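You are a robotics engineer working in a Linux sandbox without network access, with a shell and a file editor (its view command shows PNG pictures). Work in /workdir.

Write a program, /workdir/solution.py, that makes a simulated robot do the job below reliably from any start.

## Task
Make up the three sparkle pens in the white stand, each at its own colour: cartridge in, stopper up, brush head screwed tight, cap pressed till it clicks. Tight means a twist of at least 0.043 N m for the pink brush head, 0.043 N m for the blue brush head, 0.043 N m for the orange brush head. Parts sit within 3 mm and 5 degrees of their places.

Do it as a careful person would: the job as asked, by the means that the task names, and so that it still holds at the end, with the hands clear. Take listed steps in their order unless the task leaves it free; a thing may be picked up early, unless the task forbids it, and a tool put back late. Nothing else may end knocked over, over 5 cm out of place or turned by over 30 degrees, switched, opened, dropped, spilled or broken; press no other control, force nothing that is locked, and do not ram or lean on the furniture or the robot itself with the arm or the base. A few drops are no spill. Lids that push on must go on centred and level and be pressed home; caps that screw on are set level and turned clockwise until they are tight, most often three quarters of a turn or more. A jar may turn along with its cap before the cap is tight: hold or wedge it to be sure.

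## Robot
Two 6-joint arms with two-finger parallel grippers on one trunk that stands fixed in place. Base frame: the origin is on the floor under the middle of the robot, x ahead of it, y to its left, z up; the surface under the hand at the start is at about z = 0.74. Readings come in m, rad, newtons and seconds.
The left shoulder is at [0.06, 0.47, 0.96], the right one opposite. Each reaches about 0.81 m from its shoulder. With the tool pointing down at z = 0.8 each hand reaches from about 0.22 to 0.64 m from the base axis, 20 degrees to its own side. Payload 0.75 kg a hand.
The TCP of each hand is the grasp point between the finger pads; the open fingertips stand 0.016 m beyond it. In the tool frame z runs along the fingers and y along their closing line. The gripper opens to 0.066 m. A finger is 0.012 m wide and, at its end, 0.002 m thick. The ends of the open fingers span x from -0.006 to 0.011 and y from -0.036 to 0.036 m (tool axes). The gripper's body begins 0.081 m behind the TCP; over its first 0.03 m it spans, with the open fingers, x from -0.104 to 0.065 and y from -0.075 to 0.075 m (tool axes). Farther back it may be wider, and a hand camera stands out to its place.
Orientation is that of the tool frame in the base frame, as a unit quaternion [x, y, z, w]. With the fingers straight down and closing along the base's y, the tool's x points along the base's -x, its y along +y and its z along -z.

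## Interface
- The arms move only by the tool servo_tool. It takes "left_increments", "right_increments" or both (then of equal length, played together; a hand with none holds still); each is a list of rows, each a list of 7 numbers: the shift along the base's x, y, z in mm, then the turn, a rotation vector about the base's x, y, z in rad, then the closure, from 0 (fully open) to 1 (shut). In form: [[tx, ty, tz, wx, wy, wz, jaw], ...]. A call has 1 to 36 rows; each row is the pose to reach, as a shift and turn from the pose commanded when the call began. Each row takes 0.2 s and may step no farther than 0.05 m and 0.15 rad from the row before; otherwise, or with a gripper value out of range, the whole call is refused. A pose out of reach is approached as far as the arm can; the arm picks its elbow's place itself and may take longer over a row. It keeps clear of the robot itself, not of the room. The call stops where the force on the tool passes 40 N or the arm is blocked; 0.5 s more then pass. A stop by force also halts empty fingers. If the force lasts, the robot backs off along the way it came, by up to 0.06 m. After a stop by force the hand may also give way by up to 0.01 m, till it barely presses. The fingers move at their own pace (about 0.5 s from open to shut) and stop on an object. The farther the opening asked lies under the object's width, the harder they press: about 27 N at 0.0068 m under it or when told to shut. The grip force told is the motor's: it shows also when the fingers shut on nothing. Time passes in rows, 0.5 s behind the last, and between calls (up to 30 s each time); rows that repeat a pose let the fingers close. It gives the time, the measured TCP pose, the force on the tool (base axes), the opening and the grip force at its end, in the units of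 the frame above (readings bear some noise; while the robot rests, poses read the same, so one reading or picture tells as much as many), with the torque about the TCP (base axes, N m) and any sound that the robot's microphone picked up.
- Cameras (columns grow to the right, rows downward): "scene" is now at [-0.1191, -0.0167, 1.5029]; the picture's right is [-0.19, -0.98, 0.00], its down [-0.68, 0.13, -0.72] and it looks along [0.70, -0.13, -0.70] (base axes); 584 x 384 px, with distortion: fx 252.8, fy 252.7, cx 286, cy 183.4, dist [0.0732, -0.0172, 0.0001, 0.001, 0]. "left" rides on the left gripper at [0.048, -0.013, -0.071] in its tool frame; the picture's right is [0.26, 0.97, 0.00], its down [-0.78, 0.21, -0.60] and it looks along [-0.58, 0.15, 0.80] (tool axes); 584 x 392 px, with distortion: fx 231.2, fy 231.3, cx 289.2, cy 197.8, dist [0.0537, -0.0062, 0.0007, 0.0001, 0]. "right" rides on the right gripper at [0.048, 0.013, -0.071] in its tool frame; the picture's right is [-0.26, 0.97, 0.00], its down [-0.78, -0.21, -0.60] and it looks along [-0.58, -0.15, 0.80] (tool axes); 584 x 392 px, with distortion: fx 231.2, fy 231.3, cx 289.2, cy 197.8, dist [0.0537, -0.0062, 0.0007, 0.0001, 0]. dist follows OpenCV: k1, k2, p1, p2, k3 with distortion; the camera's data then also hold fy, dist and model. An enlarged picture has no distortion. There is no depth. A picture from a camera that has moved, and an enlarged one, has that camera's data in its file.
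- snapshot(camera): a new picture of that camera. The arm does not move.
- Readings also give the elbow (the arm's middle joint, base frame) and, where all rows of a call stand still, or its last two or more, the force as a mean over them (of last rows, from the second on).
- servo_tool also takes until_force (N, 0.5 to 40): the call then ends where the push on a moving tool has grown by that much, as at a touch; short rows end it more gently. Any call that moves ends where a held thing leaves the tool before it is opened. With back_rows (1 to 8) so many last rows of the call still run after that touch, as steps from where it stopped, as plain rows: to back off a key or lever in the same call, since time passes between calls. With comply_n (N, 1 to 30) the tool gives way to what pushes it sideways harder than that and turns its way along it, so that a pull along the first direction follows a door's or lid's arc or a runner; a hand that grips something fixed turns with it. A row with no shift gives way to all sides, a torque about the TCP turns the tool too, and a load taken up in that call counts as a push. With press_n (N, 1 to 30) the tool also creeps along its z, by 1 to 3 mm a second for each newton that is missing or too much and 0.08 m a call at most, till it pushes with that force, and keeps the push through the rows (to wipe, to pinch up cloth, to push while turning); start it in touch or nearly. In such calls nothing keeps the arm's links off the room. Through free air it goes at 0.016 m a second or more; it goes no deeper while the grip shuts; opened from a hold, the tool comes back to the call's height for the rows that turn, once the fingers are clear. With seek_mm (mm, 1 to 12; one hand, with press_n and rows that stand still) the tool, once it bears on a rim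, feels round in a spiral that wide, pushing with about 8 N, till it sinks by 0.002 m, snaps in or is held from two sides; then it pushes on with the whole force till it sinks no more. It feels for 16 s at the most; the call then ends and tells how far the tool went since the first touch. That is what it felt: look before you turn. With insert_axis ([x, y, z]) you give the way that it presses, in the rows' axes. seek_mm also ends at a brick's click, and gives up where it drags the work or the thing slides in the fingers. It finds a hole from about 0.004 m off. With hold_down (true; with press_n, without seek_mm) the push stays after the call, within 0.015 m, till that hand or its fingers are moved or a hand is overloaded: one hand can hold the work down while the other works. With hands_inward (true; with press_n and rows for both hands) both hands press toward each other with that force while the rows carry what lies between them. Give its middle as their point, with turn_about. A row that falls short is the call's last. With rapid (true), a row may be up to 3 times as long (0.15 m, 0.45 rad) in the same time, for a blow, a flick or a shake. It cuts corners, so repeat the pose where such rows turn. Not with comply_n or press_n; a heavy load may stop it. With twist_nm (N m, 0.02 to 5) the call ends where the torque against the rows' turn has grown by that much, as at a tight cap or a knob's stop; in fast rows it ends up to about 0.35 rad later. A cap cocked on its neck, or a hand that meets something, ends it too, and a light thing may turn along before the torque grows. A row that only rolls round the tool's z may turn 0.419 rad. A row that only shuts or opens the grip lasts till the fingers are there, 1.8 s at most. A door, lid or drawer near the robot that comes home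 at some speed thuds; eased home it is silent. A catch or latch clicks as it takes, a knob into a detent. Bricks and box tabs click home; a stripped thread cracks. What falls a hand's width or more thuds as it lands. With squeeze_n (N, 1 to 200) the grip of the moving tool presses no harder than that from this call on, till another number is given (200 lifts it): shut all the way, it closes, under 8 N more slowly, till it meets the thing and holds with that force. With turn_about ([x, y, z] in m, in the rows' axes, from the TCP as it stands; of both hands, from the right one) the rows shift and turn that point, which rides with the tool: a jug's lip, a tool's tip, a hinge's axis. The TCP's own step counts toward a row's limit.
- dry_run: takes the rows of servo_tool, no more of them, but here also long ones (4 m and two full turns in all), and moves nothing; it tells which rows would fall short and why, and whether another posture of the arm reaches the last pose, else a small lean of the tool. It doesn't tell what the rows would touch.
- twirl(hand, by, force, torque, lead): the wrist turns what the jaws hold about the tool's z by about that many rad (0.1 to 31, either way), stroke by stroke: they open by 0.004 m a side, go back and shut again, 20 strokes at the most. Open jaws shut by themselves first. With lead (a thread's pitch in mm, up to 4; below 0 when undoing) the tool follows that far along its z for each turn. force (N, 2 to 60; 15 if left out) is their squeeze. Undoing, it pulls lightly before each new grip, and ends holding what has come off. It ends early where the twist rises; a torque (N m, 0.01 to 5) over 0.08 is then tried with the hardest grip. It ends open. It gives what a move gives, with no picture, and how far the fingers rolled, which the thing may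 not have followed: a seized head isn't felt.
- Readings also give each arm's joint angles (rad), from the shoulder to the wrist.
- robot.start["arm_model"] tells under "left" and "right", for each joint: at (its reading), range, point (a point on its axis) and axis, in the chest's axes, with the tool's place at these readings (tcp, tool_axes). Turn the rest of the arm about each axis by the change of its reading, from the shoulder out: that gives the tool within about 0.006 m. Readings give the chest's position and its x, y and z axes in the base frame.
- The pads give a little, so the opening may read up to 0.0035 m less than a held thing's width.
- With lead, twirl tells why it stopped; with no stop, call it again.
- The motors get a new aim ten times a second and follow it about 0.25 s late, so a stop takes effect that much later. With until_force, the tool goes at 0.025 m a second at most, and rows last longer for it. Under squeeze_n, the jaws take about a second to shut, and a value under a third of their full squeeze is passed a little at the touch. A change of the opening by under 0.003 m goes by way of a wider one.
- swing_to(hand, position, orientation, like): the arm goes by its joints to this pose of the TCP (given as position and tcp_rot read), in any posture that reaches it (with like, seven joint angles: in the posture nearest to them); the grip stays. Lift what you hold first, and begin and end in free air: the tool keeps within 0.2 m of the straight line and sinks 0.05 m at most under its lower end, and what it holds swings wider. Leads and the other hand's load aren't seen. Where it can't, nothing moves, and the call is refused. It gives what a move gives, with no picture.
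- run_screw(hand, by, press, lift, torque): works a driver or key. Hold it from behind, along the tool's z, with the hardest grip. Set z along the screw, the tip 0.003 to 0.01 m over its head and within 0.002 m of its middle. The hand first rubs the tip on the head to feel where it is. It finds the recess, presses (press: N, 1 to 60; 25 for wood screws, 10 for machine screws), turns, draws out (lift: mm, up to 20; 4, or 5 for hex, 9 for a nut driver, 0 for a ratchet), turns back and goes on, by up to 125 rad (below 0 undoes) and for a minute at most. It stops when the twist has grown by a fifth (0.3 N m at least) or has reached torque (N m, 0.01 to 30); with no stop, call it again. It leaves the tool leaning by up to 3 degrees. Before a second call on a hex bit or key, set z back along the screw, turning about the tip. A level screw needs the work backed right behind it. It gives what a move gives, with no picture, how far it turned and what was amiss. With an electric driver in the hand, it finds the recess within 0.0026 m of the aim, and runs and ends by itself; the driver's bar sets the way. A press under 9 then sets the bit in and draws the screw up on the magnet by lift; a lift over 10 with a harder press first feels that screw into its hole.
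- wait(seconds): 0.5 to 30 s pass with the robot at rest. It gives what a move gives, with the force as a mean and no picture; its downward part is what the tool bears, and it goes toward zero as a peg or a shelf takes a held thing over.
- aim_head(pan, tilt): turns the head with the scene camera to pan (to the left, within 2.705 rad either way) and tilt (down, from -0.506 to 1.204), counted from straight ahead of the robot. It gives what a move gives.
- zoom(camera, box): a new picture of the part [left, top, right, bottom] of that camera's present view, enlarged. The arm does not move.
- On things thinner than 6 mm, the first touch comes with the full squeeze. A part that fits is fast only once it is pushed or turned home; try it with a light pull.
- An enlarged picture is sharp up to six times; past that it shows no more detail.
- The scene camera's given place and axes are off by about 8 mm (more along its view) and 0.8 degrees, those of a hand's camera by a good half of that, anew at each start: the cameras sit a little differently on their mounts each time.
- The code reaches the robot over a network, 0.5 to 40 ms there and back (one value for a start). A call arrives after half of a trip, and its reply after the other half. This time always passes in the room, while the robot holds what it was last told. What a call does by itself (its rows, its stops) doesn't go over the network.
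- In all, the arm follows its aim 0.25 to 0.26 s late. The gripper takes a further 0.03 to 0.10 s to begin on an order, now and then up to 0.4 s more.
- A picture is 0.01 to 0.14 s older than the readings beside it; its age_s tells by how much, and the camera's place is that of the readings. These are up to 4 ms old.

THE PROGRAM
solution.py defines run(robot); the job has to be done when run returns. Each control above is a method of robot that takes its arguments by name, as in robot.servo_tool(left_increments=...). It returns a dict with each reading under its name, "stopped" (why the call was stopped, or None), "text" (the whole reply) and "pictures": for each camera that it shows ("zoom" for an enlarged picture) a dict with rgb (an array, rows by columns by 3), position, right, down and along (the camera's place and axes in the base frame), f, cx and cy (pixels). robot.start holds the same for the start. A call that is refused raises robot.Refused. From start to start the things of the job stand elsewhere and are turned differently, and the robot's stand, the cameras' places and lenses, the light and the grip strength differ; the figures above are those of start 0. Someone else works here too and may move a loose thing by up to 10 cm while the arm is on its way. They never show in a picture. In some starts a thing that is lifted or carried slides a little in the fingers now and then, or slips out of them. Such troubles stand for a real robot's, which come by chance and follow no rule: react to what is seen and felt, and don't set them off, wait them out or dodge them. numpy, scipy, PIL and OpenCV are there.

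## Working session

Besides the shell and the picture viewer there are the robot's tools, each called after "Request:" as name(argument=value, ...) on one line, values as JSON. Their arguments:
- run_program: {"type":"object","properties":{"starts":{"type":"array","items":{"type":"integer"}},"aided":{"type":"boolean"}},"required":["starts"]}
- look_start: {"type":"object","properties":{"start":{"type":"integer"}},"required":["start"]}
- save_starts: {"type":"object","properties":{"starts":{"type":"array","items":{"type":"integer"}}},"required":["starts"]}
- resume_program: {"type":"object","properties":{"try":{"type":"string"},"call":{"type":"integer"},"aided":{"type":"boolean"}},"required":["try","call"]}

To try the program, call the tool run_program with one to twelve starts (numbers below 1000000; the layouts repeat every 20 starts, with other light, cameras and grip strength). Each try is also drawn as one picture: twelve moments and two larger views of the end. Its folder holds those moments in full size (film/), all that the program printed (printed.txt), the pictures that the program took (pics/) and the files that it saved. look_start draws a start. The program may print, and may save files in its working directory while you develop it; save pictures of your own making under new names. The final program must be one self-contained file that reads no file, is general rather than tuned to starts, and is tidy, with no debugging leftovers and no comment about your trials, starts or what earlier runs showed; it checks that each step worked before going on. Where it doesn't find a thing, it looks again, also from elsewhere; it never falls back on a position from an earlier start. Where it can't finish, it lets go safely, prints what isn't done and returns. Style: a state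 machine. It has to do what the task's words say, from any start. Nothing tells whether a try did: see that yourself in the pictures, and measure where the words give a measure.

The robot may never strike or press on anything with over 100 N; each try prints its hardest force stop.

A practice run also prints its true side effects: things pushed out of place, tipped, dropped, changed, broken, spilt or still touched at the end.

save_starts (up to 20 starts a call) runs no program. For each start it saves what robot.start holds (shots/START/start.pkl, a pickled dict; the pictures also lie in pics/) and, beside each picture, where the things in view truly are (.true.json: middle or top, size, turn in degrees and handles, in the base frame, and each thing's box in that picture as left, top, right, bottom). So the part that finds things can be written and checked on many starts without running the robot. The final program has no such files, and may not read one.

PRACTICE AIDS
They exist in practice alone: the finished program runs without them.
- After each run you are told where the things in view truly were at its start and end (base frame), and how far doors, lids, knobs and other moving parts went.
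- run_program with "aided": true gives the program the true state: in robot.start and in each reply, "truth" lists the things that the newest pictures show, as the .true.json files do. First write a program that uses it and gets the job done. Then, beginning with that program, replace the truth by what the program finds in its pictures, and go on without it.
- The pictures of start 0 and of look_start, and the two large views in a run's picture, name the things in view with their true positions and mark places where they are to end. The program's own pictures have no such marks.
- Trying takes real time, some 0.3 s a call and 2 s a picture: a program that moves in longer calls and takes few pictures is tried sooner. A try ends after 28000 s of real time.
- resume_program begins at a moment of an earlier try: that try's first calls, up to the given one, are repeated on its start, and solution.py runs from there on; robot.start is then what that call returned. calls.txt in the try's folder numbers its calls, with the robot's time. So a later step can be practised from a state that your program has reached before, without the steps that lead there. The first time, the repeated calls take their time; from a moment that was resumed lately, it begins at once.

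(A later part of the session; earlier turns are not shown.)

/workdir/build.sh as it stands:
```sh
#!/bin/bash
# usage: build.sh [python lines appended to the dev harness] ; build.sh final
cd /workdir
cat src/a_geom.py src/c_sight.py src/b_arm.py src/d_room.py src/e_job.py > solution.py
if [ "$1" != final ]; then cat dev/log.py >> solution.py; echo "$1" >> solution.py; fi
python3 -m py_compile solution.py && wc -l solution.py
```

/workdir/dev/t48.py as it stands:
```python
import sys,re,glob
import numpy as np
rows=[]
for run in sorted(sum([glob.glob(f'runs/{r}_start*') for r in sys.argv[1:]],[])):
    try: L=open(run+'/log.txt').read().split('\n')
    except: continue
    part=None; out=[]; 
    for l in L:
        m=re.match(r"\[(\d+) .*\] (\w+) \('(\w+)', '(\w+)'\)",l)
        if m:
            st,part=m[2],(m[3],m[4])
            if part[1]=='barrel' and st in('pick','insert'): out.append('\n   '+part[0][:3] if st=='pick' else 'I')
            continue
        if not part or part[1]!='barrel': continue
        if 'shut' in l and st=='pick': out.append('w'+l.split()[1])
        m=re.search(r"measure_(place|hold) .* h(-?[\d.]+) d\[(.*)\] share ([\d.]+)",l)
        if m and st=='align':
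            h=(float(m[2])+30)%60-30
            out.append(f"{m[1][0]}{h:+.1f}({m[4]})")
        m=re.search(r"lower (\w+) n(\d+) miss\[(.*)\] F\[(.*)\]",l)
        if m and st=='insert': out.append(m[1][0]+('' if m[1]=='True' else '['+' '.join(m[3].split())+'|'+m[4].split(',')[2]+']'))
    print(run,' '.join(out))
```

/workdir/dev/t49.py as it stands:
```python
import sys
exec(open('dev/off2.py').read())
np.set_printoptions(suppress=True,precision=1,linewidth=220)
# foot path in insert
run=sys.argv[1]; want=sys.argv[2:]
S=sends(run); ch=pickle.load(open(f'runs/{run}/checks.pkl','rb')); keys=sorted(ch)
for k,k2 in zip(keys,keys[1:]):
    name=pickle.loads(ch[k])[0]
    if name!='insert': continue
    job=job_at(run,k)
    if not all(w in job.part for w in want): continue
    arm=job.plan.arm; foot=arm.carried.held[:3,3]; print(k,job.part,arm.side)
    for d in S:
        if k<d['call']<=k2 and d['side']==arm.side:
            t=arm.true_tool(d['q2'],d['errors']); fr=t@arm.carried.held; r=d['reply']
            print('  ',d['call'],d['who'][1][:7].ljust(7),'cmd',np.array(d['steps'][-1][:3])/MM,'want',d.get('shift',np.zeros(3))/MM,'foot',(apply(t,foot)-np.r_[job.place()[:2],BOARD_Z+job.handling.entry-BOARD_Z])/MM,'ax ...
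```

Request:
run_program(starts=[212,213,220,214], aided=true)

```text
start 212: the program ran to its end; ended at 500 s after 426 calls; force stops 0; side effects: none; picture: runs/044_start212/film.png
truly, at the start (base frame, m): pink pen barrel middle [0.52, 0.13, 0.797], turned -90.0 degrees; pink ink cartridge middle [0.39, 0.075, 0.793], turned -90.0 degrees; blue pen barrel middle [0.52, 0.075, 0.797], turned -76.0 degrees; blue ink cartridge middle [0.39, 0.185, 0.793], turned -90.0 degrees; orange pen barrel middle [0.52, 0.185, 0.797], turned -110.0 degrees; orange ink cartridge middle [0.39, 0.13, 0.793], turned -90.0 degrees; pink brush head middle [0.544, -0.323, 0.776], turned -143.0 degrees; pink brush cap middle [0.39, -0.29, 0.77], turned -90.0 degrees; blue brush head middle [0.437, -0.234, 0.776], turned 80.0 degrees; blue brush cap middle [0.336, -0.372, 0.77], turned -174.0 degrees; orange brush head middle [0.562, -0.278, 0.776], turned -102.0 degrees; orange brush cap middle [0.381, -0.188, 0.77], turned 159.0 degrees; black project board middle [0.45, -0.08, 0.756], turned -90.0 degrees; pen stand middle [0.49, -0.08, 0.767], turned -90.0 degrees; address label middle [0.575, 0.36, 0.815], turned -90.0 degrees; red mailer right inner wall middle [0.41, 0.422, 0.741], turned to 0.0 degrees (shut 90.0, open 0.0)
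truly, at the end (base frame, m): pink pen barrel middle [0.489, -0.029, 0.803], turned -90.0 degrees; pink ink cartridge middle [0.39, 0.075, 0.793], turned -90.0 degrees; blue pen barrel middle [0.489, -0.079, 0.803], turned -150.0 degrees; blue ink cartridge middle [0.39, 0.185, 0.793], turned -90.0 degrees; orange pen barrel middle [0.49, -0.129, 0.803], turned -90.0 degrees; orange ink cartridge middle [0.39, 0.13, 0.793], turned -90.0 degrees; pink brush head middle [0.544, -0.323, 0.776], turned -143.0 degrees; pink brush cap middle [0.39, -0.29, 0.77], turned -90.0 degrees; blue brush head middle [0.437, -0.234, 0.776], turned 80.0 degrees; blue brush cap middle [0.336, -0.372, 0.77], turned -174.0 degrees; orange brush head middle [0.562, -0.278, 0.776], turned -102.0 degrees; orange brush cap middle [0.381, -0.188, 0.77], turned 159.0 degrees; pen stand middle [0.489, -0.079, 0.767], turned -90.0 degrees; black project board middle [0.45, -0.08, 0.756], turned -90.0 degrees; sparkle pen leaflet middle [0.78, -0.104, 0.873], turned -97.0 degrees; address label middle [0.575, 0.36, 0.815], turned -90.0 degrees
truly, parts that move: red mailer right inner wall turns from 90 (shut) to 0 (open) degrees: 0 at the start, 0 to 0 on the way, 0 at the end; red mailer front wall turns from 90 (shut) to 0 (open) degrees: 0 at the start, 0 to 0 on the way, 0 at the end; red mailer right front ear turns from 90 (shut) to 0 (open) degrees: -0 at the start, -0 to -0 on the way, -0 at the end; red mailer right outer wall turns from 90 (shut) to 0 (open) degrees: -0 at the start, -0 to -0 on the way, -0 at the end; red mailer right wall top turns from 90 (shut) to 0 (open) degrees: 0 at the start, 0 to 0 on the way, 0 at the end
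orange barrel: in place
blue barrel: in place
pink barrel: in place
Not done: pink cartridge, pink head, pink cap, blue cartridge, blue head, blue cap, orange cartridge, orange head, orange cap

start 213: the program ran to its end; ended at 346 s after 297 calls; force stops 0; side effects: none; picture: runs/044_start213/film.png
truly, at the start (base frame, m): pink pen barrel middle [0.47, 0.28, 0.797], turned -90.0 degrees; pink ink cartridge middle [0.34, 0.225, 0.793], turned -90.0 degrees; blue pen barrel middle [0.47, 0.225, 0.797], turned -76.0 degrees; blue ink cartridge middle [0.34, 0.335, 0.793], turned -90.0 degrees; orange pen barrel middle [0.47, 0.335, 0.797], turned -110.0 degrees; orange ink cartridge middle [0.34, 0.28, 0.793], turned -90.0 degrees; pink brush head middle [0.54, -0.185, 0.776], turned 24.0 degrees; pink brush cap middle [0.317, -0.118, 0.77], turned 48.0 degrees; blue brush head middle [0.39, -0.071, 0.776], turned -151.0 degrees; blue brush cap middle [0.291, -0.191, 0.77], turned 27.0 degrees; orange brush head middle [0.445, -0.123, 0.776], turned -109.0 degrees; orange brush cap middle [0.372, -0.027, 0.77], turned 49.0 degrees; pen stand middle [0.44, 0.07, 0.767], turned -90.0 degrees; black project board middle [0.4, 0.07, 0.756], turned -90.0 degrees; address label middle [0.526, 0.51, 0.815], turned -90.0 degrees; sparkle pen leaflet middle [0.707, 0.067, 0.873], turned -82.0 degrees
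truly, at the end (base frame, m): pink pen barrel middle [0.44, 0.121, 0.803], turned -150.0 degrees; pink ink cartridge middle [0.34, 0.225, 0.793], turned -90.0 degrees; blue pen barrel middle [0.439, 0.071, 0.803], turned -151.0 degrees; blue ink cartridge middle [0.34, 0.335, 0.793], turned -90.0 degrees; orange pen barrel middle [0.439, 0.02, 0.803], turned -150.0 degrees; orange ink cartridge middle [0.34, 0.28, 0.793], turned -90.0 degrees; pink brush head middle [0.54, -0.185, 0.776], turned 24.0 degrees; pink brush cap middle [0.317, -0.118, 0.77], turned 48.0 degrees; blue brush head middle [0.39, -0.071, 0.776], turned -151.0 degrees; blue brush cap middle [0.291, -0.191, 0.77], turned 27.0 degrees; orange brush head middle [0.445, -0.123, 0.776], turned -109.0 degrees; orange brush cap middle [0.372, -0.027, 0.77], turned 49.0 degrees; pen stand middle [0.439, 0.071, 0.767], turned -90.0 degrees; black project board middle [0.4, 0.07, 0.756], turned -90.0 degrees; sparkle pen leaflet middle [0.707, 0.067, 0.873], turned -82.0 degrees; address label middle [0.526, 0.51, 0.815], turned -90.0 degrees
truly, parts that move: red mailer right inner wall turns from 90 (shut) to 0 (open) degrees: 0 at the start, 0 to 0 on the way, 0 at the end; red mailer right wall top turns from 90 (shut) to 0 (open) degrees: 0 at the start, 0 to 0 on the way, 0 at the end; red mailer right front ear turns from 90 (shut) to 0 (open) degrees: -0 at the start, -0 to -0 on the way, -0 at the end; red mailer right outer wall turns from 90 (shut) to 0 (open) degrees: -0 at the start, -0 to -0 on the way, -0 at the end
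orange barrel: in place
blue barrel: in place
pink barrel: in place
Not done: pink cartridge, pink head, pink cap, blue cartridge, blue head, blue cap, orange cartridge, orange head, orange cap

start 220: the program ran to its end; ended at 373 s after 348 calls; force stops 0; side effects: none; picture: runs/044_start220/film.png
truly, at the start (base frame, m): pink pen barrel middle [0.52, 0.28, 0.797], turned -90.0 degrees; pink ink cartridge middle [0.39, 0.225, 0.793], turned -90.0 degrees; blue pen barrel middle [0.52, 0.225, 0.797], turned -76.0 degrees; blue ink cartridge middle [0.39, 0.335, 0.793], turned -90.0 degrees; orange pen barrel middle [0.52, 0.335, 0.797], turned -110.0 degrees; orange ink cartridge middle [0.39, 0.28, 0.793], turned -90.0 degrees; pink brush head middle [0.431, -0.209, 0.776], turned -115.0 degrees; pink brush cap middle [0.352, -0.178, 0.77], turned -11.0 degrees; blue brush head middle [0.524, -0.039, 0.776], turned 66.0 degrees; blue brush cap middle [0.342, -0.25, 0.77], turned -121.0 degrees; orange brush head middle [0.476, -0.133, 0.776], turned 12.0 degrees; orange brush cap middle [0.345, -0.04, 0.77], turned 142.0 degrees; black project board middle [0.45, 0.07, 0.756], turned -90.0 degrees; pen stand middle [0.49, 0.07, 0.767], turned -90.0 degrees; address label middle [0.575, 0.51, 0.815], turned -90.0 degrees; sparkle pen leaflet middle [0.775, 0.155, 0.873], turned -100.0 degrees
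truly, at the end (base frame, m): pink pen barrel middle [0.489, 0.12, 0.803], turned -90.0 degrees; pink ink cartridge middle [0.39, 0.225, 0.793], turned -90.0 degrees; blue pen barrel middle [0.49, 0.07, 0.803], turned -150.0 degrees; blue ink cartridge middle [0.39, 0.335, 0.793], turned -90.0 degrees; orange pen barrel middle [0.489, 0.02, 0.803], turned -89.0 degrees; orange ink cartridge middle [0.39, 0.28, 0.793], turned -90.0 degrees; pink brush head middle [0.431, -0.209, 0.776], turned -115.0 degrees; pink brush cap middle [0.352, -0.178, 0.77], turned -11.0 degrees; blue brush head middle [0.524, -0.039, 0.776], turned 66.0 degrees; blue brush cap middle [0.342, -0.25, 0.77], turned -121.0 degrees; orange brush head middle [0.476, -0.133, 0.776], turned 12.0 degrees; orange brush cap middle [0.345, -0.04, 0.77], turned 142.0 degrees; pen stand middle [0.489, 0.07, 0.767], turned -90.0 degrees; black project board middle [0.45, 0.07, 0.756], turned -90.0 degrees; sparkle pen leaflet middle [0.775, 0.155, 0.873], turned -100.0 degrees; address label middle [0.575, 0.51, 0.815], turned -90.0 degrees
truly, parts that move: red mailer right front ear turns from 90 (shut) to 0 (open) degrees: -0 at the start, -0 to -0 on the way, -0 at the end; red mailer right inner wall turns from 90 (shut) to 0 (open) degrees: 0 at the start, 0 to 0 on the way, 0 at the end; red mailer right wall top turns from 90 (shut) to 0 (open) degrees: 0 at the start, 0 to 0 on the way, 0 at the end; red mailer right outer wall turns from 90 (shut) to 0 (open) degrees: -0 at the start, -0 to -0 on the way, -0 at the end
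orange barrel: in place
blue barrel: in place
pink barrel: in place
Not done: pink cartridge, pink head, pink cap, blue cartridge, blue head, blue cap, orange cartridge, orange head, orange cap

start 214: the program ran to its end; ended at 373 s after 341 calls; force stops 0; side effects: none; picture: runs/044_start214/film.png
truly, at the start (base frame, m): pink pen barrel middle [0.52, 0.28, 0.797], turned -90.0 degrees; pink ink cartridge middle [0.39, 0.225, 0.793], turned -90.0 degrees; blue pen barrel middle [0.52, 0.225, 0.797], turned -76.0 degrees; blue ink cartridge middle [0.39, 0.335, 0.793], turned -90.0 degrees; orange pen barrel middle [0.52, 0.335, 0.797], turned -110.0 degrees; orange ink cartridge middle [0.39, 0.28, 0.793], turned -90.0 degrees; pink brush head middle [0.432, -0.252, 0.776], turned 63.0 degrees; pink brush cap middle [0.306, -0.139, 0.77], turned 108.0 degrees; blue brush head middle [0.406, -0.102, 0.776], turned 10.0 degrees; blue brush cap middle [0.319, -0.198, 0.77], turned -45.0 degrees; orange brush head middle [0.436, -0.161, 0.776], turned -146.0 degrees; orange brush cap middle [0.346, -0.099, 0.77], turned 25.0 degrees; black project board middle [0.45, 0.07, 0.756], turned -90.0 degrees; pen stand middle [0.49, 0.07, 0.767], turned -90.0 degrees; address label middle [0.576, 0.51, 0.815], turned -90.0 degrees; sparkle pen leaflet middle [0.769, 0.124, 0.873], turned -81.0 degrees
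truly, at the end (base frame, m): pink pen barrel middle [0.489, 0.12, 0.803], turned -150.0 degrees; pink ink cartridge middle [0.39, 0.225, 0.793], turned -90.0 degrees; blue pen barrel middle [0.49, 0.07, 0.803], turned -150.0 degrees; blue ink cartridge middle [0.39, 0.335, 0.793], turned -90.0 degrees; orange pen barrel middle [0.49, 0.02, 0.803], turned -150.0 degrees; orange ink cartridge middle [0.39, 0.28, 0.793], turned -90.0 degrees; pink brush head middle [0.432, -0.252, 0.776], turned 63.0 degrees; pink brush cap middle [0.306, -0.139, 0.77], turned 108.0 degrees; blue brush head middle [0.406, -0.102, 0.776], turned 10.0 degrees; blue brush cap middle [0.319, -0.198, 0.77], turned -45.0 degrees; orange brush head middle [0.436, -0.161, 0.776], turned -146.0 degrees; orange brush cap middle [0.346, -0.099, 0.77], turned 25.0 degrees; pen stand middle [0.49, 0.07, 0.767], turned -90.0 degrees; black project board middle [0.45, 0.07, 0.756], turned -90.0 degrees; sparkle pen leaflet middle [0.769, 0.124, 0.873], turned -81.0 degrees; address label middle [0.576, 0.51, 0.815], turned -90.0 degrees
truly, parts that move: red mailer right front ear turns from 90 (shut) to 0 (open) degrees: -0 at the start, -0 to -0 on the way, -0 at the end; red mailer right inner wall turns from 90 (shut) to 0 (open) degrees: 0 at the start, 0 to 0 on the way, 0 at the end; red mailer right wall top turns from 90 (shut) to 0 (open) degrees: 0 at the start, 0 to 0 on the way, 0 at the end; red mailer right outer wall turns from 90 (shut) to 0 (open) degrees: -0 at the start, -0 to -0 on the way, -0 at the end
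orange barrel: in place
blue barrel: in place
pink barrel: in place
Not done: pink cartridge, pink head, pink cap, blue cartridge, blue head, blue cap, orange cartridge, orange head, orange cap
```

```bash
cd /workdir; ./build.sh final; python3 dev/t48.py 044; python3 dev/t49.py 044_start212 blue barrel | cut -c1-150 | head -120; grep " TR " runs/044_start212/log.txt | cut -c1-220
```

```text
1756 solution.py
runs/044_start212 
   ora w16.5 
   ora w16.4 p-1.0(0.84) h-3.4(0.74) p-1.0(0.85) h-3.0(0.76) I T T T 
   blu w16.5 p-1.0(0.94) h+2.6(0.77) I T T T F[-0.6 1.6 -5.8| 1.6] p-1.0(0.94) h+2.2(0.75) I T T T T T T T F[-1.1 0.9 -11.6| 5.0] p-0.9(0.91) h+3.1(0.75) I T T T T 
   pin w16.4 p-0.9(0.94) h-1.2(0.72) I T T T
runs/044_start213 
   ora w16.5 p+0.0(0.82) h-1.0(0.84) I T T T T T 
   blu w16.4 p-0.1(0.87) h-0.7(0.80) I T T T 
   pin w16.5 p+0.0(0.84) h+4.2(0.74) I T T T
runs/044_start214 
   ora w16.2 p+0.0(0.86) h+1.4(0.81) I T T T T 
   blu w16.1 p+0.1(0.88) h+1.6(0.80) I T T T T T 
   pin w16.3 p+0.0(0.83) h+0.2(0.75) I T T F[0. 0.6 -1.5| 6.7] F[-3. 3.2 -13.| 14.5] p+0.0(0.72) h+1.4(0.68) p+0.0(0.87) h+4.7(0.74) I T T T
runs/044_start220 
   ora w16.1 p+0.0(0.89) h+2.6(0.78) I T T T T T T 
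   blu w16.1 p-0.1(0.91) h+3.6(0.77) I T T T T T 
   pin w16.1 p+0.0(0.84) h+1.1(0.75) I T T T T T T T T
205 ('blue', 'barrel') left
   206 settle  cmd [-6.2 -2.8 -1.2] want [ 0.1  0.8 -4.6] foot [-0.   0.4 24.3] ax [ 0.  -0.1] F [4.5, -6.1, 0.4]
   207 lower   cmd [-0.5  0.1 -6.6] want [-0.1 -0.3 -3.8] foot [ 0.8 -0.3 22.2] ax [-0.4  0.1] F [2.9, -2.8, 1.4]
   208 lower   cmd [-0.8  0.2 -4.9] want [-0.7  0.  -4.1] foot [ 0.6  0.3 18. ] ax [-0.4  0.2] F [2.8, -2.9, 1.8]
   209 lower   cmd [-1.   0.  -6.5] want [-0.7 -0.4 -4.1] foot [-0.2  0.2 14.3] ax [-0.5  0.3] F [-0.1, 1.1, 1.3]
   210 lower   cmd [-0.4  0.6 -7.8] want [ 0.1 -0.1 -4.3] foot [ 0.8 -0.   8.1] ax [-0.7  0.4] F [-0.2, 0.1, 2.1]
   211 lower   cmd [-0.8 -0.2 -3.3] want [-0.8 -0.2 -3.3] foot [0.4 0.2 5.5] ax [-0.8  0.5] F [1.1, 0.6, 2.5]
   212 lower   cmd [-0.5 -0.3 -4. ] want [-0.5 -0.3 -4. ] foot [-1.5 -0.1  1. ] ax [-0.6  0.3] F [-0.8, 1.6, 2.7]
   213 insert  cmd [ 8.3 -1.7 39.4] want [ 0.  0. 22.] foot [-2.  -4.1 24.9] ax [ 0.2 -0.5] F [-4.2, 4.1, -1.3]
   214 lower   cmd [ 1.5  6.1 -8.8] want [ 3.1  4.  -3.9] foot [ 0.4  1.9 13.5] ax [ 0.3 -0.6] F [7.9, -10.1, -0.6]
   215 lower   cmd [-6.2 -4.4 -8.6] want [-0.9 -1.7 -4. ] foot [0.4 2.2 8.2] ax [ 0.  -0.5] F [7.0, -7.6, -1.3]
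   216 lower   cmd [-1.8 -0.9 -8.9] want [-0.9 -2.  -3.3] foot [0.2 0.7 5.6] ax [-0.3 -0.1] F [4.5, -5.3, 0.5]
   217 lower   cmd [-0.6 -0.3 -5.5] want [-0.3 -0.6 -4.1] foot [-0.4 -0.2  3.8] ax [-0.5  0. ] F [0.8, -0.1, 0.8]
   218 lower   cmd [ 5.2  4.  -2.3] want [ 0.5  0.3 -2.3] foot [-0.9 -1.7  4.4] ax [-0.5  0.3] F [1.3, -1.0, 1.6]
   219 lower   cmd [ 1.4  1.7 -2.9] want [ 1.4  1.7 -2.9] foot [ 1.4 -1.   4.2] ax [-0.7  0.5] F [1.5, -1.6, 2.0]
   220 lower   cmd [-5.5 -3.6 -0.8] want [-1.2  0.4 -2.7] foot [1.1 1.5 0. ] ax [-0.5  0.2] F [2.4, -2.0, 1.3]
   221 insert  cmd [ 3.9 -5.  39.1] want [ 0.  0. 22.] foot [ 0.4 -1.7 24.9] ax [ 0.2 -0.7] F [-3.5, 5.9, -2.4]
   222 lower   cmd [ 2.8  6.3 -6.9] want [ 0.   1.3 -3.9] foot [-1.  -1.1 18.4] ax [ 0.2 -0.6] F [6.8, -9.7, -1.0]
   223 lower   cmd [ 1.   1.5 -5.8] want [ 1.3  1.2 -4.2] foot [ 0.3  0.9 13. ] ax [ 0.2 -0.5] F [6.4, -8.8, -0.7]
   224 lower   cmd [-5.7 -3.9 -7. ] want [-0.6 -0.9 -3.8] foot [0.9 2.1 8.3] ax [ 0.  -0.4] F [6.3, -8.0, -0.9]
   225 lower   cmd [-2.2 -1.1 -7.9] want [-1.5 -2.  -3.4] foot [-0.3 -0.5  6.7] ax [-0.3 -0.1] F [2.1, -1.5, 0.6]
   226 lower   cmd [ 4.8  4.4 -6.7] want [ 0.4  0.5 -5.2] foot [-0.1 -1.9  5.3] ax [-0.6  0.3] F [2.0, -3.0, 1.4]
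   227 lower   cmd [ 0.6  1.6 -3.7] want [ 0.6  1.6 -3.8] foot [ 0.6 -0.4  2. ] ax [-0.6  0.4] F [1.3, -2.8, 2.5]
   228 lower   cmd [-5.  -3.4 -3.2] want [-0.4  0.2 -3.1] foot [ 1.   0.3 -0.4] ax [-0.7  0.4] F [1.4, -2.1, 1.8]
   229 lower   cmd [-0.9 -0.4 -3.4] want [-0.9 -0.4 -3.4] foot [ 0.7 -0.3 -0.9] ax [-0.8  0.5] F [2.0, -2.7, 6.7]
   230 lower   cmd [-0.5  0.1 -3.2] want [-0.5  0.1 -3.2] foot [ 0.8 -1.1 -1. ] ax [-0.9  0.7] F [0.2, -0.7, 6.9]
   231 lower   cmd [-0.4  0.6 -3.2] want [-0.4  0.6 -3.2] foot [ 1.9 -3.1 -1. ] ax [-1.4  1.2] F [2.3, -3.6, 8.8]
   232 g       cmd [0. 0. 4.] want [0. 0. 0.] foot [ 0.6 -1.6 -4.7] ax [-1.2  0.9] F [2.7, -1.5, 1.6]
   234 insert  cmd [10.4 -0.3 58.3] want [0. 0. 0.] foot [ 0.3 -0.3 26. ] ax [-0.2  0.1] F [-0.9, -0.7, -3.1]
240 ('blue', 'barrel') left
   241 settle  cmd [-2.8  3.7 -7.5] want [-0.9 -0.8 -2.3] foot [ 0.9  1.4 24.5] ax [-0.2 -0.1] F [8.7, -10.2, -1.6]
   242 lower   cmd [-6.5 -4.3 -7.5] want [-1.3 -1.4 -3.8] foot [ 1.1  1.7 21.7] ax [-0.2  0.3] F [7.1, -8.5, -2.1]
   243 lower   cmd [-2.2 -0.9 -8.6] want [-1.6 -1.7 -4. ] foot [-1.5 -0.2 17.4] ax [-0.4  0.5] F [6.3, -6.5, -0.1]
   244 lower   cmd [ 5.9  4.6 -6.1] want [ 1.6  0.6 -4. ] foot [-1.3 -0.8 15.7] ax [-0.6  0.9] F [3.6, -4.6, 0.3]
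   245 lower   cmd [ 1.5  1.  -3.6] want [ 1.5  1.  -3.6] foot [ 2.1  0.1 16.6] ax [-0.8  1.2] F [1.2, -2.0, 1.0]
   246 lower   cmd [-6.8 -4.2 -3.8] want [-2.1 -0.6 -3.8] foot [ 0.9 -0.1 14.1] ax [-1.   1.1] F [0.4, -0.1, 1.2]
   247 lower   cmd [-0.9 -0.2 -4.2] want [-0.9 -0.2 -4.2] foot [ 1.  -0.5 12.9] ax [-1.2  1.3] F [0.8, -0.1, 2.5]
   248 lower   cmd [-0.9  0.2 -3.8] want [-0.9  0.2 -3.8] foot [ 0.1 -0.9 10.6] ax [-1.3  1.4] F [1.3, -0.9, 2.8]
   249 lower   cmd [ 5.   4.5 -4.5] want [ 0.2  0.8 -4.6] foot [-0.6 -0.8  5.6] ax [-1.1  1.5] F [-0.2, -0.9, 2.8]
   250 lower   cmd [ 0.8  0.8 -4.1] want [ 0.8  0.8 -4.1] foot [0.6 0.3 2.4] ax [-1.2  1.5] F [0.6, -1.2, 2.8]
   251 lower   cmd [-5.4 -4.  -1.3] want [-0.7 -0.4 -1.2] foot [ 0.5  0.9 -0.4] ax [-1.2  1.4] F [1.8, -0.2, 1.1]
   252 insert  cmd [ 4.3 -5.6 40.7] want [ 0.  0. 22.] foot [-0.7 -1.1 19.1] ax [-0.  0.] F [-1.9, 2.4, -1.7]
   253 lower   cmd [  3.5   7.1 -10. ] want [ 1.   1.1 -4.4] foot [-0.2 -0.  13.6] ax [-0.2  0.4] F [6.2, -9.0, -1.0]
   254 lower   cmd [-0.4  0.8 -7.9] want [ 0.2  0.1 -4. ] foot [-0.4  1.   8.9] ax [-0.3  0.6] F [4.9, -6.7, -1.1]
   255 lower   cmd [-5.5 -3.2 -9.5] want [ 0.1 -0.7 -3.7] foot [1.1 1.9 5. ] ax [-0.8  0.8] F [4.8, -3.9, 0.1]
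   256 lower   cmd [ 0.2 -4.3  0.3] want [-1.6 -1.9 -3.5] foot [-0.1 -1.3  8.3] ax [-0.9  0.9] F [-5.7, 8.5, 1.7]
   257 lower   cmd [ 3.9  6.4 -3.6] want [ 0.4  1.1 -3.4] foot [-0.4 -2.5  7. ] ax [-0.9  1.2] F [1.3, -2.5, 1.2]
   258 lower   cmd [ 0.8  2.6 -7.2] want [ 1.1  2.2 -5.5] foot [1.4 0.1 1.9] ax [-1.1  1.4] F [0.0, -1.8, 1.5]
   259 insert  cmd [-0.7 -8.7 38.8] want [ 0.  0. 22.] foot [ 1.7 -1.1 21.4] ax [-0.1  0.1] F [-2.5, 3.7, -2.1]
   260 lower   cmd [-3.5  2.8 -9.5] want [-1.4  0.4 -4. ] foot [ 0.7  1.8 11.6] ax [-0.1  0.1] F [8.9, -9.5, -2.1]
   261 lower   cmd [-1.9 -0.6 -8.7] want [-1.1 -1.7 -3.4] foot [-0.6  1.1  7.3] ax [-0.4  0.3] F [6.4, -7.7, -0.8]
   262 lower   cmd [ -0.9   0.8 -13.5] want [ 0.3 -0.7 -5.8] foot [-0.3  0.9  2.3] ax [-0.7  0.9] F [1.8, -2.5, 0.4]
   263 insert  cmd [ 4.5 -5.3 40.7] want [ 0.  0. 22.] foot [-0.4 -2.8 27. ] ax [ 0.2 -0.1] F [-1.4, 2.1, -3.1]
   264 lower   cmd [ 3.9  8.4 -9.8] want [ 1.2  2.5 -4.3] foot [-0.8 -0.5 17.9] ax [0.1 0.1] F [8.5, -11.6, -2.3]
   265 lower   cmd [ 0.4  1.3 -7.6] want [ 0.9  0.6 -4.1] foot [-0.3  0.9 13.5] ax [-0.   0.3] F [6.7, -9.6, -1.4]
   266 lower   cmd [-5.5 -3.3 -9.4] want [ 0.  -0.7 -4. ] foot [1.1 1.5 9.6] ax [-0.5  0.6] F [6.3, -5.9, -1.1]
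   267 lower   cmd [-1.7 -1.3 -5.3] want [-1.5 -1.6 -4. ] foot [0.2 0.4 8.1] ax [-0.7  0.7] F [4.3, -5.1, -0.7]
   268 lower   cmd [-0.4 -0.4 -3.3] want [-0.4 -0.4 -3.3] foot [ 0.7 -0.4  8.1] ax [-0.9  0.9] F [2.5, -3.3, 0.2]
   269 lower   cmd [-0.6  0.2 -3.3] want [-0.6  0.2 -3.3] foot [ 0.3 -0.7  6.9] ax [-1.  1.] F [3.0, -3.0, 0.9]
   270 lower   cmd [ 4.6  4.2 -5.3] want [-0.1  0.5 -5.4] foot [-0.6 -1.8  5. ] ax [-1.   1.3] F [-1.1, 0.8, 2.8]
   271 lower   cmd [ 1.1  1.6 -3.5] want [ 1.1  1.6 -3.5] foot [ 0.2 -1.6  4. ] ax [-1.1  1.5] F [0.8, -1.2, 2.0]
   272 lower   cmd [ 0.3  1.2 -2.1] want [ 0.2  1.3 -2.5] foot [1.2 0.8 1.3] ax [-1.2  1.4] F [0.0, -1.2, 1.9]
   273 insert  cmd [-0.4 -9.2 40.8] want [ 0.  0. 22.] foot [ 1.3  0.  20.4] ax [-0.  0.] F [-1.7, 3.5, -2.3]
   274 lower   cmd [-3.4  2.  -9.3] want [-1.3 -0.4 -3.8] foot [ 0.7  1.2 13.5] ax [-0.3  0.2] F [7.9, -8.7, -1.9]
   275 lower   cmd [-1.7 -0.3 -8.5] want [-1.  -1.2 -4. ] foot [-0.3  0.4  9.7] ax [-0.5  0.4] F [5.7, -6.0, -0.4]
   276 lower   cmd [-0.6  0.8 -9.4] want [ 0.2 -0.2 -4.1] foot [-0.9  1.4  3.7] ax [-0.6  0.7] F [4.6, -5.3, 0.0]
   277 lower   cmd [ 2.5 -3.2  1.8] want [ 0.6 -0.9 -2.2] foot [ 0.7 -1.9 10.8] ax [-0.8  0.9] F [-6.4, 9.2, 0.8]
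   278 lower   cmd [ 3.5  6.4 -3.7] want [-0.2  1.4 -4.6] foot [-0.2 -2.7  8.7] ax [-0.9  1.3] F [1.0, -1.7, 1.8]
   279 lower   cmd [ 1.1  2.2 -2.7] want [ 0.9  2.4 -3.6] foot [1.6 0.3 5.4] ax [-0.9  1.2] F [2.6, -3.4, 1.2]
   280 lower   cmd [-6.6 -3.9 -5.9] want [-1.6 -0.7 -3.9] foot [1.2 0.8 1.3] ax [-1.1  1.2] F [2.4, -1.7, 1.5]
   281 insert  cmd [ 4.  -5.1 38.7] want [ 0.  0. 22.] foot [-0.1 -1.  20.7] ax [ 0.1 -0. ] F [-2.2, 3.4, -2.0]
   282 lower   cmd [ 3.   7.  -9.4] want [ 0.4  0.9 -3.8] foot [-2.   0.4 12. ] ax [0.1 0.1] F [6.6, -10.1, -2.3]
   283 lower   cmd [  0.8   1.6 -10.6] want [ 1.9  0.2 -3.5] foot [0.8 1.1 9. ] ax [-0.4  0.6] F [4.9, -6.0, -1.0]
   284 lower   cmd [-6.4 -3.9 -7.9] want [-1.1 -1.1 -3.8] foot [1.8 1.4 6.1] ax [-0.8  0.8] F [4.1, -3.0, 0.3]
   285 lower   cmd [-2.3 -1.6 -5.1] want [-2.2 -1.6 -4.6] foot [-0.1 -1.1  5.4] ax [-1.   1.1] F [2.8, -2.7, 0.7]
   286 lower   cmd [ 5.2  4.6 -3.8] want [ 0.4  1.  -3.9] foot [-1.5 -1.5  3. ] ax [-0.9  1.3] F [1.4, -2.6, 2.3]
   287 lower   cmd [ 2.   1.7 -1.5] want [ 2.   1.7 -1.5] foot [1.1 0.3 2.9] ax [-1.   1.3] F [-0.3, -0.3, 2.0]
   288 lower   cmd [-5.9 -4.2 -1.4] want [-1.2 -0.6 -1.4] foot [2.8 0.9 1.7] ax [-1.3  1.5] F [3.4, -2.7, 2.9]
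   289 insert  cmd [ 4.3 -5.5 40.8] want [ 0.  0. 22.] foot [ 1.7 -1.6 23.9] ax [-0.1  0.1] F [-2.2, 2.4, -1.6]
   290 lower   cmd [-3.5  3.  -9.3] want [-1.3  0.9 -3.7] foot [-0.7  1.5 12. ] ax [-0. -0.] F [9.0, -10.7, -1.7]
   291 lower   cmd [ -0.9   0.2 -10.6] want [ 0.3 -1.1 -3.5] foot [-0.6  1.1  7.8] ax [-0.2  0.5] F [6.6, -7.0, -1.5]
   292 lower   cmd [-0.5  0.4 -9. ] want [ 0.3 -0.8 -3.1] foot [-0.4  0.1  5.7] ax [-0.6  0.9] F [3.8, -4.7, 0.5]
   293 lower   cmd [ 4.6  3.3 -4.2] want [ 0.4  0.  -4.2] foot [-0.9 -1.5  5.9] ax [-0.8  1.1] F [1.6, -3.4, 0.8]
   294 lower   cmd [ 1.2  1.6 -4.6] want [ 1.3  1.5 -4.4] foot [-0.  -1.4  5.1] ax [-1.   1.4] F [0.3, -1.6, 1.2]
   295 lower   cmd [ 0.4  1.2 -3.6] want [ 0.4  1.2 -3.6] foot [ 1.8 -0.5  3.4] ax [-1.2  1.5] F [0.0, -1.2, 2.7]
   296 lower   cmd [-6.  -4.1  0.1] want [-1.6 -0.  -1.9] foot [1.6 1.  1. ] ax [-1.1  1.3] F [1.2, 0.3, 2.5]
   297 insert  cmd [ 4.3 -5.5 40.4] want [ 0.  0. 22.] foot [-0.1 -1.  20.6] ax [ 0.  -0.1] F [-1.2, 3.0, -2.5]
   298 lower   cmd [ 2.5  6.4 -9. ] want [ 0.3  0.7 -3.5] foot [-1.8  0.  12.8] ax [0.  0.1] F [7.9, -10.2, -2.8]
   299 lower   cmd [ 0.6  1.4 -8.7] want [ 1.5  0.4 -3.3] foot [-1.   1.1  8.2] ax [-0.2  0.4] F [6.5, -7.9, -2.2]
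   300 lower   cmd [ -0.5   0.8 -10.4] want [ 0.6 -0.5 -3.7] foot [0.6 0.4 6.5] ax [-0.6  0.9] F [3.7, -5.0, 1.3]
   301 lower   cmd [-5.2 -4.  -3.5] want [-0.6 -0.4 -3.4] foot [2.3 0.9 6.2] ax [-0.9  1. ] F [3.4, -3.7, 0.3]
   302 lower   cmd [-2.  -1.1 -3.3] want [-2.  -1.1 -3.3] foot [ 1.  -1.3  6.3] ax [-1.1  1.2] F [1.1, -1.1, 1.9]
   303 lower   cmd [-0.6  0.6 -3.4] want [-0.5  0.6 -3.4] foot [ 0.1 -0.1  1.5] ax [-1.1  1.1] F [3.0, -1.9, 1.3]
   304 lower   cmd [-0.1  0.  -4. ] want [-0.1  0.  -4. ] foot [ 0.5 -0.7  1.5] ax [-1.3  1.3] F [1.1, -0.2, 2.1]
   305 lower   cmd [ 4.6  4.1 -4. ] want [-0.2  0.4 -4. ] foot [ 1.1 -1.   1.3] ax [-1.3  1.6] F [-2.9, 2.8, 5.5]
   306 g       cmd [0. 0. 4.] want [0. 0. 0.] foot [ 1.1 -0.9  1.1] ax [-1.2  1.6] F [-1.0, 0.1, 5.0]
   308 insert  cmd [ 6.1 -3.1 47.4] want [0. 0. 0.] foot [ 0.7 -0.  22.6] ax [-0.1 -0.2] F [-0.3, 0.3, -2.4]
314 ('blue', 'barrel') left
   315 lower   cmd [-7.4 -1.8 -8.4] want [-0.7 -0.2 -4.3] foot [-0.3  1.1 17.5] ax [-0.6 -0.1] F [8.3, -9.8, -2.2]
   316 lower   cmd [ -1.1   0.1 -10.1] want [ 0.  -0.8 -4. ] foot [ 0.2  2.  12.2] ax [-0.9  0.1] F [7.2, -8.7, -1.5]
   317 lower   cmd [ -1.9  -0.5 -10.4] want [-0.8 -1.8 -3.6] foot [-0.5  0.5  9.4] ax [-1.2  0.6] F [1.6, -2.3, 0.2]
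   318 lower   cmd [ 2.6 -2.9  1.6] want [ 0.3 -0.3 -3.9] foot [ 0.7 -1.9 14.9] ax [-1.3  0.8] F [-6.2, 9.5, 1.3]
   319 lower   cmd [ 3.5  6.4 -3.3] want [-0.2  1.4 -4.5] foot [ 0.2 -3.2 14.1] ax [-1.5  1.1] F [0.7, -3.1, 1.5]
   320 lower   cmd [ 0.9  2.2 -2.2] want [ 0.6  2.6 -4.2] foot [ 0.4 -0.6  9.5] ax [-1.4  0.9] F [1.4, -3.1, 0.7]
   321 lower   cmd [-0.7  0.9 -6.4] want [-0.3  0.4 -4. ] foot [1.1 0.3 6.6] ax [-1.6  1.1] F [1.2, -2.0, 1.5]
   322 lower   cmd [-6.1 -3.3 -8.3] want [-1.2 -0.5 -5.1] foot [1.5 1.3 1.4] ax [-1.8  1.2] F [1.1, -1.2, 2.2]
   323 insert  cmd [ 4.3 -5.6 40.8] want [ 0.  0. 22.] foot [-0.4 -0.4 19.9] ax [-0.5 -0.2] F [-1.4, 2.9, -2.9]
   324 lower   cmd [ 3.1  6.4 -9.3] want [ 0.5  0.4 -3.7] foot [-2.1  0.6 11.7] ax [-0.6  0. ] F [7.3, -10.2, -1.6]
   325 lower   cmd [  0.8   1.5 -11. ] want [ 1.9  0.  -3.4] foot [ 1.7  0.3 11.1] ax [-1.2  0.7] F [3.5, -5.9, 0.4]
   326 lower   cmd [-6.9 -3.9 -7.2] want [-1.8 -0.7 -4.8] foot [1.6 1.  6.9] ax [-1.4  0.8] F [2.8, -3.4, 0.2]
   327 lower   cmd [-2.2 -0.9 -7.2] want [-1.9 -1.3 -5.4] foot [ 0.2 -0.5  4.8] ax [-1.7  1.1] F [0.7, 0.6, 2.2]
   328 lower   cmd [-0.1  0.3 -3.3] want [-0.1  0.3 -3.3] foot [ 0.7 -0.9  3.3] ax [-1.8  1.3] F [1.5, -0.8, 3.3]
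   329 lower   cmd [-0.3  0.5 -1.2] want [-0.4  0.6 -1.8] foot [-0.2  0.5  0.4] ax [-1.7  1.1] F [2.1, -1.8, 0.6]
   330 lower   cmd [ 2.4 -2.9  1.9] want [ 0.1 -0.3 -3.6] foot [-0.2 -0.   0.3] ax [-1.6  0.7] F [-6.8, 9.9, 2.9]
   331 lower   cmd [ 1.  -0.2 -3.2] want [ 0.1  0.  -3.6] foot [ 1.1 -1.7  0. ] ax [-1.6  0.9] F [-8.3, 10.4, 4.6]
   332 lower   cmd [2.4 5.5 0.5] want [-0.6  0.9 -3.5] foot [ 1.9 -2.7 -0.2] ax [-1.8  1.4] F [3.4, -4.3, 5.7]
   333 lower   cmd [-0.5  0.9 -1.1] want [-0.9  1.4 -3.4] foot [ 1.9 -2.3 -0.4] ax [-1.9  1.6] F [4.8, -5.9, 4.4]
   334 lower   cmd [-1.   1.2 -3.4] want [-1.   1.2 -3.4] foot [ 1.1 -1.2 -4.7] ax [-1.9  1.7] F [6.4, -8.3, 0.7]
   335 lower   cmd [-5.4 -3.  -3. ] want [-0.7  0.6 -2.9] foot [ 1.1 -0.8 -6.4] ax [-2.2  1.6] F [6.1, -5.9, 0.6]
   336 lower   cmd [-1.4  0.7 -6.8] want [-0.7  0.3 -4.1] foot [ 1.3 -0.8 -9.1] ax [-2.5  1.9] F [3.1, -4.8, 1.4]
   TR hold true yaw 0.0 tilt 2 foot 0.808 [0.492, -0.128, 0.854] | believed yaw -0.3 tool yaw -0.3 ax [-1.7  1.6] foot [ 4.   0.2 27.3] right h59 t25
   TR hold true yaw 1.0 tilt 0 foot 0.809 [0.49, -0.129, 0.854] | believed yaw 0.3 tool yaw 0.3 ax [0.  0.5] foot [ 0.4  0.3 27.5] right h59 t25
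   TR low True true yaw 1.0 tilt 1 foot 0.77 [0.49, -0.13, 0.815] | believed yaw 0.4 tool yaw 0.4 ax [-0.7  0.4] foot [  0.5  -0.6 -11.7] right h59 t26
   TR low True true yaw 1.0 tilt 1 foot 0.759 [0.49, -0.13, 0.805] | believed yaw 0.1 tool yaw 0.1 ax [-0.7  0.3] foot [  0.1  -0.5 -22. ] right h59 t26
   TR hold true yaw -1.0 tilt 1 foot 0.811 [0.491, -0.081, 0.857] | believed yaw 0.1 tool yaw 0.1 ax [1.1 0.6] foot [-0.2 -1.  30.5] left h-61 t39
   TR low False true yaw 1.0 tilt 2 foot 0.776 [0.489, -0.081, 0.822] | believed yaw 0.4 tool yaw 0.4 ax [-1.2  0.9] foot [ 0.6 -1.6 -4.6] left h-61 t41
   TR hold true yaw 0.0 tilt 2 foot 0.808 [0.491, -0.08, 0.854] | believed yaw 0.1 tool yaw 0.0 ax [ 0.1 -1.9] foot [ 1.1  0.9 27.6] left h-61 t40
   TR low False true yaw 1.0 tilt 2 foot 0.781 [0.489, -0.08, 0.826] | believed yaw 1.3 tool yaw 1.3 ax [-1.2  1.6] foot [ 1.1 -0.9  1. ] left h-60 t43
   TR hold true yaw 0.0 tilt 1 foot 0.804 [0.49, -0.08, 0.849] | believed yaw -0.0 tool yaw -0.0 ax [-0.3 -0.2] foot [ 0.7  0.1 22.8] left h-61 t41
   TR low True true yaw 1.0 tilt 2 foot 0.77 [0.488, -0.079, 0.815] | believed yaw 1.1 tool yaw 1.1 ax [-2.5  1.9] foot [  1.1  -0.5 -10.4] left h-60 t44
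   TR low True true yaw 1.0 tilt 2 foot 0.759 [0.488, -0.079, 0.804] | believed yaw 1.5 tool yaw 1.7 ax [-3.2  2.9] foot [  2.   -1.  -21.4] left h-59 t45
   TR hold true yaw -2.0 tilt 1 foot 0.807 [0.49, -0.028, 0.853] | believed yaw 0.2 tool yaw 0.2 ax [-0.6  1.1] foot [ 0.7  0.2 26.7] left h-61 t31
   TR low True true yaw 0.0 tilt 1 foot 0.769 [0.489, -0.029, 0.814] | believed yaw 0.8 tool yaw 0.8 ax [-0.9  0.6] foot [  0.5  -0.1 -12. ] left h-60 t31
   TR low True true yaw 0.0 tilt 1 foot 0.758 [0.489, -0.029, 0.804] | believed yaw 1.0 tool yaw 1.0 ax [-1.1  0.7] foot [  0.7   0.2 -22.9] left h-60 t31
```

```bash
cd /workdir; python3 dev/t49.py 044_start214 pink barrel | cut -c1-150 | head -42; grep " TR " runs/044_start214/log.txt | tail -8 | cut -c1-200
```

```text
259 ('pink', 'barrel') left
   260 lower   cmd [-4.2 -5.4 -4.4] want [-1.3 -2.  -4.3] foot [-0.2 -0.1 24.4] ax [-0.4  0.3] F [1.5, 0.2, 1.3]
   261 lower   cmd [ 0.2  0.1 -3.8] want [ 0.2  0.1 -3.8] foot [ 0.2 -0.4 21.1] ax [-0.4  0.3] F [0.9, -0.1, 1.6]
   262 lower   cmd [ 2.9  3.9 -3.9] want [-0.1  0.3 -3.9] foot [ 0.4  0.5 16.7] ax [-0.2  0.3] F [1.1, -0.7, 2.1]
   263 lower   cmd [-3.5 -4.1 -3.8] want [-0.5 -0.6 -3.8] foot [ 0.3  1.3 12.4] ax [-0.4  0.3] F [0.7, -0.5, 2.8]
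   264 lower   cmd [-0.6 -1.3 -3.6] want [-0.6 -1.3 -3.6] foot [-2.  -0.8  8.4] ax [-0.4  0.2] F [0.5, -0.3, 2.1]
   265 lower   cmd [8.6 2.3 1.2] want [ 2.   1.4 -3.5] foot [0.6 1.1 4.6] ax [ 0.4 -0.1] F [-6.7, 3.2, 0.2]
   266 lower   cmd [-6.8 -2.9 -4.7] want [-0.9 -1.3 -3.1] foot [ 1.4 -0.3  2.4] ax [-0.2  0.2] F [2.7, -0.7, 1.9]
   267 lower   cmd [-1.  -0.2 -0.4] want [-1.2 -0.1 -1.2] foot [-0.7 -0.7  0.1] ax [-0.2  0.1] F [3.3, -0.5, 1.1]
   268 insert  cmd [ 5.7 -4.  34.3] want [ 0.  0. 22.] foot [-1.7 -2.3 17.8] ax [ 1.4 -0.9] F [-0.3, 0.5, -3.2]
   269 lower   cmd [ 0.9  7.6 -8.7] want [ 2.2  2.6 -4.1] foot [ 0.6  0.2 15.7] ax [ 0.9 -0.6] F [6.7, -5.1, -1.9]
   270 lower   cmd [-4.1 -3.7 -5.5] want [-0.6 -0.3 -3.5] foot [ 0.2 -0.3 12.4] ax [ 0.6 -0.4] F [7.2, -4.3, -0.5]
   271 lower   cmd [-0.8  0.6 -6.7] want [-0.1  0.2 -3.6] foot [-0.4 -0.4  9.2] ax [ 0.4 -0.2] F [4.4, -3.6, 0.2]
   272 lower   cmd [ 1.7  4.2 -8.4] want [ 0.4  0.5 -3.9] foot [-2.4  0.4  3.2] ax [ 0.4 -0.1] F [3.8, -3.6, 0.8]
   273 lower   cmd [ 5.3 -1.9  1.6] want [ 2.   0.2 -1.7] foot [-1.1 -0.9  6.2] ax [0.3 0. ] F [-6.6, 4.5, 1.0]
   274 lower   cmd [ 2.2  0.2 -4.4] want [ 1.2  1.1 -4.7] foot [ 1.9 -1.7  3.3] ax [ 0.4 -0. ] F [-6.7, 4.1, 1.9]
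   275 lower   cmd [-3.3  2.5  3.5] want [-1.3  1.1 -1.8] foot [ 2.4 -1.8  3.2] ax [0.2 0.1] F [5.3, -4.8, 1.5]
   276 lower   cmd [-1.4  0.5 -0. ] want [-1.6  1.1 -1.7] foot [ 2.  -1.3  2.9] ax [0.1 0.2] F [7.0, -5.0, 1.4]
   277 lower   cmd [-4.3 -2.7 -1.4] want [-1.4  0.7 -1.4] foot [ 0.9 -0.4  3.1] ax [-0.1  0.3] F [6.6, -3.5, 2.4]
   278 lower   cmd [-0.8 -0.  -1.7] want [-0.7  0.1 -1.6] foot [-0.5  1.6  0.6] ax [0.1 0. ] F [5.7, -3.1, -0.1]
   279 insert  cmd [ 6.7  1.2 26.6] want [ 0.  0. 22.] foot [-2.7  3.9 13.6] ax [ 1.4 -1. ] F [-0.2, -0.4, -4.9]
   280 lower   cmd [ -5.8  -3.  -12.9] want [ 1.3 -3.  -4. ] foot [0.3 1.9 9.8] ax [ 0.4 -0.4] F [4.9, -3.4, 0.5]
   281 lower   cmd [-2.1 -1.  -9.4] want [-0.8 -1.9 -4.2] foot [-1.9 -0.5  5.4] ax [ 0.  -0.1] F [3.9, -2.1, 0.1]
   282 lower   cmd [ 8.2  2.2 -0.2] want [ 1.8  1.  -3.9] foot [0.4 0.1 5.5] ax [ 0.3 -0.1] F [-6.7, 4.6, 0.1]
   283 lower   cmd [-6.3 -1.6 -6.3] want [-0.4 -0.2 -4. ] foot [ 1.6 -0.8  3.1] ax [-0.2  0.2] F [3.4, -2.4, 3.7]
   284 lower   cmd [-1.1  0.  -0.7] want [-1.2  0.3 -1.6] foot [ 2.  -1.1  3.1] ax [-0.3  0.3] F [4.0, -1.4, 5.6]
   285 lower   cmd [-1.   0.2  0.1] want [-1.5  0.6 -1.6] foot [ 2.  -1.2  3. ] ax [-0.5  0.4] F [5.4, -3.2, 5.1]
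   286 lower   cmd [-1.4  0.6 -1.5] want [-1.4  0.6 -1.5] foot [ 2.  -1.2  3. ] ax [-0.7  0.5] F [5.6, -3.7, 5.7]
   287 lower   cmd [-1.5  0.6 -1.5] want [-1.5  0.6 -1.5] foot [ 1.9 -1.3  3.1] ax [-0.9  0.8] F [5.3, -2.1, 5.9]
   288 lower   cmd [-1.3  0.7 -1.6] want [-1.3  0.7 -1.6] foot [ 1.4 -1.2  2.9] ax [-1.1  1. ] F [6.4, -3.0, 4.7]
   289 lower   cmd [-0.9  0.8 -1.4] want [-0.9  0.8 -1.4] foot [ 0.7 -0.8  2.8] ax [-1.3  1.2] F [7.2, -3.3, 6.9]
   290 lower   cmd [ 2.4  4.4 -1.8] want [-0.4  0.6 -1.3] foot [ 0.5 -0.7  2.8] ax [-1.3  1.3] F [6.0, -3.9, 8.6]
   291 lower   cmd [-0.1  0.9 -1.5] want [-0.3  0.5 -1.3] foot [ 0.4 -0.7  2.7] ax [-1.4  1.4] F [6.0, -3.8, 8.3]
   292 lower   cmd [-0.2  0.6 -1.4] want [-0.2  0.6 -1.2] foot [ 0.4 -0.7  2.7] ax [-1.4  1.4] F [3.9, -2.9, 10.0]
   293 g       cmd [0. 0. 4.] want [0. 0. 0.] foot [-0.  -0.6  3. ] ax [-1.3  1.4] F [4.0, -2.6, 6.7]
   295 lower   cmd [-1.   1.1 -8.8] want [ 0.1  0.4 -3.4] foot [-0.1 -0.5  2.8] ax [-1.7  1.8] F [2.7, -1.5, 12.8]
   296 lower   cmd [-0.5  0.9 -6. ] want [ 0.2  0.4 -3.3] foot [ 1.4 -1.1  2.6] ax [-2.1  2. ] F [0.0, -0.4, 17.1]
   297 lower   cmd [-0.7  0.6 -3.3] want [-0.7  0.6 -3.3] foot [ 2.4 -2.2  2.5] ax [-2.5  2.4] F [0.5, -0.1, 18.6]
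   298 lower   cmd [-1.3  1.2 -3.3] want [-1.3  1.2 -3.3] foot [ 3.1 -3.1  2.4] ax [-2.8  2.8] F [1.0, -1.3, 20.7]
   299 g       cmd [0. 0. 4.] want [0. 0. 0.] foot [ 3.  -3.2  2.5] ax [-2.8  2.8] F [2.0, -2.9, 14.5]
   301 insert  cmd [ 10.7 -13.9  49.7] want [0. 0. 0.] foot [-1.4 -0.2 23.1] ax [ 0.1 -0.1] F [-5.7, 4.7, -0.5]
315 ('pink', 'barrel') left
   TR low True true yaw 1.0 tilt 2 foot 0.759 [0.489, 0.07, 0.804] | believed yaw 0.2 tool yaw 0.2 ax [-1.6  0.9] foot [  0.5   0.  -22.1] left h-60 t26
   TR hold true yaw -3.0 tilt 0 foot 0.808 [0.491, 0.122, 0.853] | believed yaw -0.3 tool yaw -0.3 ax [-0.1  0.3] foot [ 0.9  1.9 27. ] left h-60 t20
   TR low False true yaw -1.0 tilt 3 foot 0.781 [0.489, 0.12, 0.827] | believed yaw -0.2 tool yaw -0.2 ax [-1.3  1.4] foot [-0.  -0.6  2.7] left h-60 t22
   TR low False true yaw 0.0 tilt 2 foot 0.781 [0.49, 0.119, 0.827] | believed yaw 0.0 tool yaw -0.0 ax [-2.8  2.8] foot [ 3.  -3.2  2.2] left h-60 t24
   TR hold true yaw 0.0 tilt 0 foot 0.8 [0.489, 0.119, 0.845] | believed yaw 0.1 tool yaw 0.1 ax [ 0.7 -0.8] foot [-1.4 -0.1 18.3] left h-60 t20
   TR hold true yaw 0.0 tilt 2 foot 0.809 [0.49, 0.12, 0.854] | believed yaw -0.0 tool yaw -0.1 ax [-1.   1.4] foot [ 0.9 -0.8 27.4] left h-60 t22
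   TR low True true yaw 0.0 tilt 0 foot 0.771 [0.489, 0.12, 0.816] | believed yaw 0.4 tool yaw 0.4 ax [-1.4  0.8] foot [  0.9  -0.9 -10.9] left h-60 t22
   TR low True true yaw 0.0 tilt 0 foot 0.759 [0.489, 0.12, 0.804] | believed yaw 0.4 tool yaw 0.4 ax [-1.4  0.8] foot [  0.9  -0.7 -22.4] left h-60 t22
```

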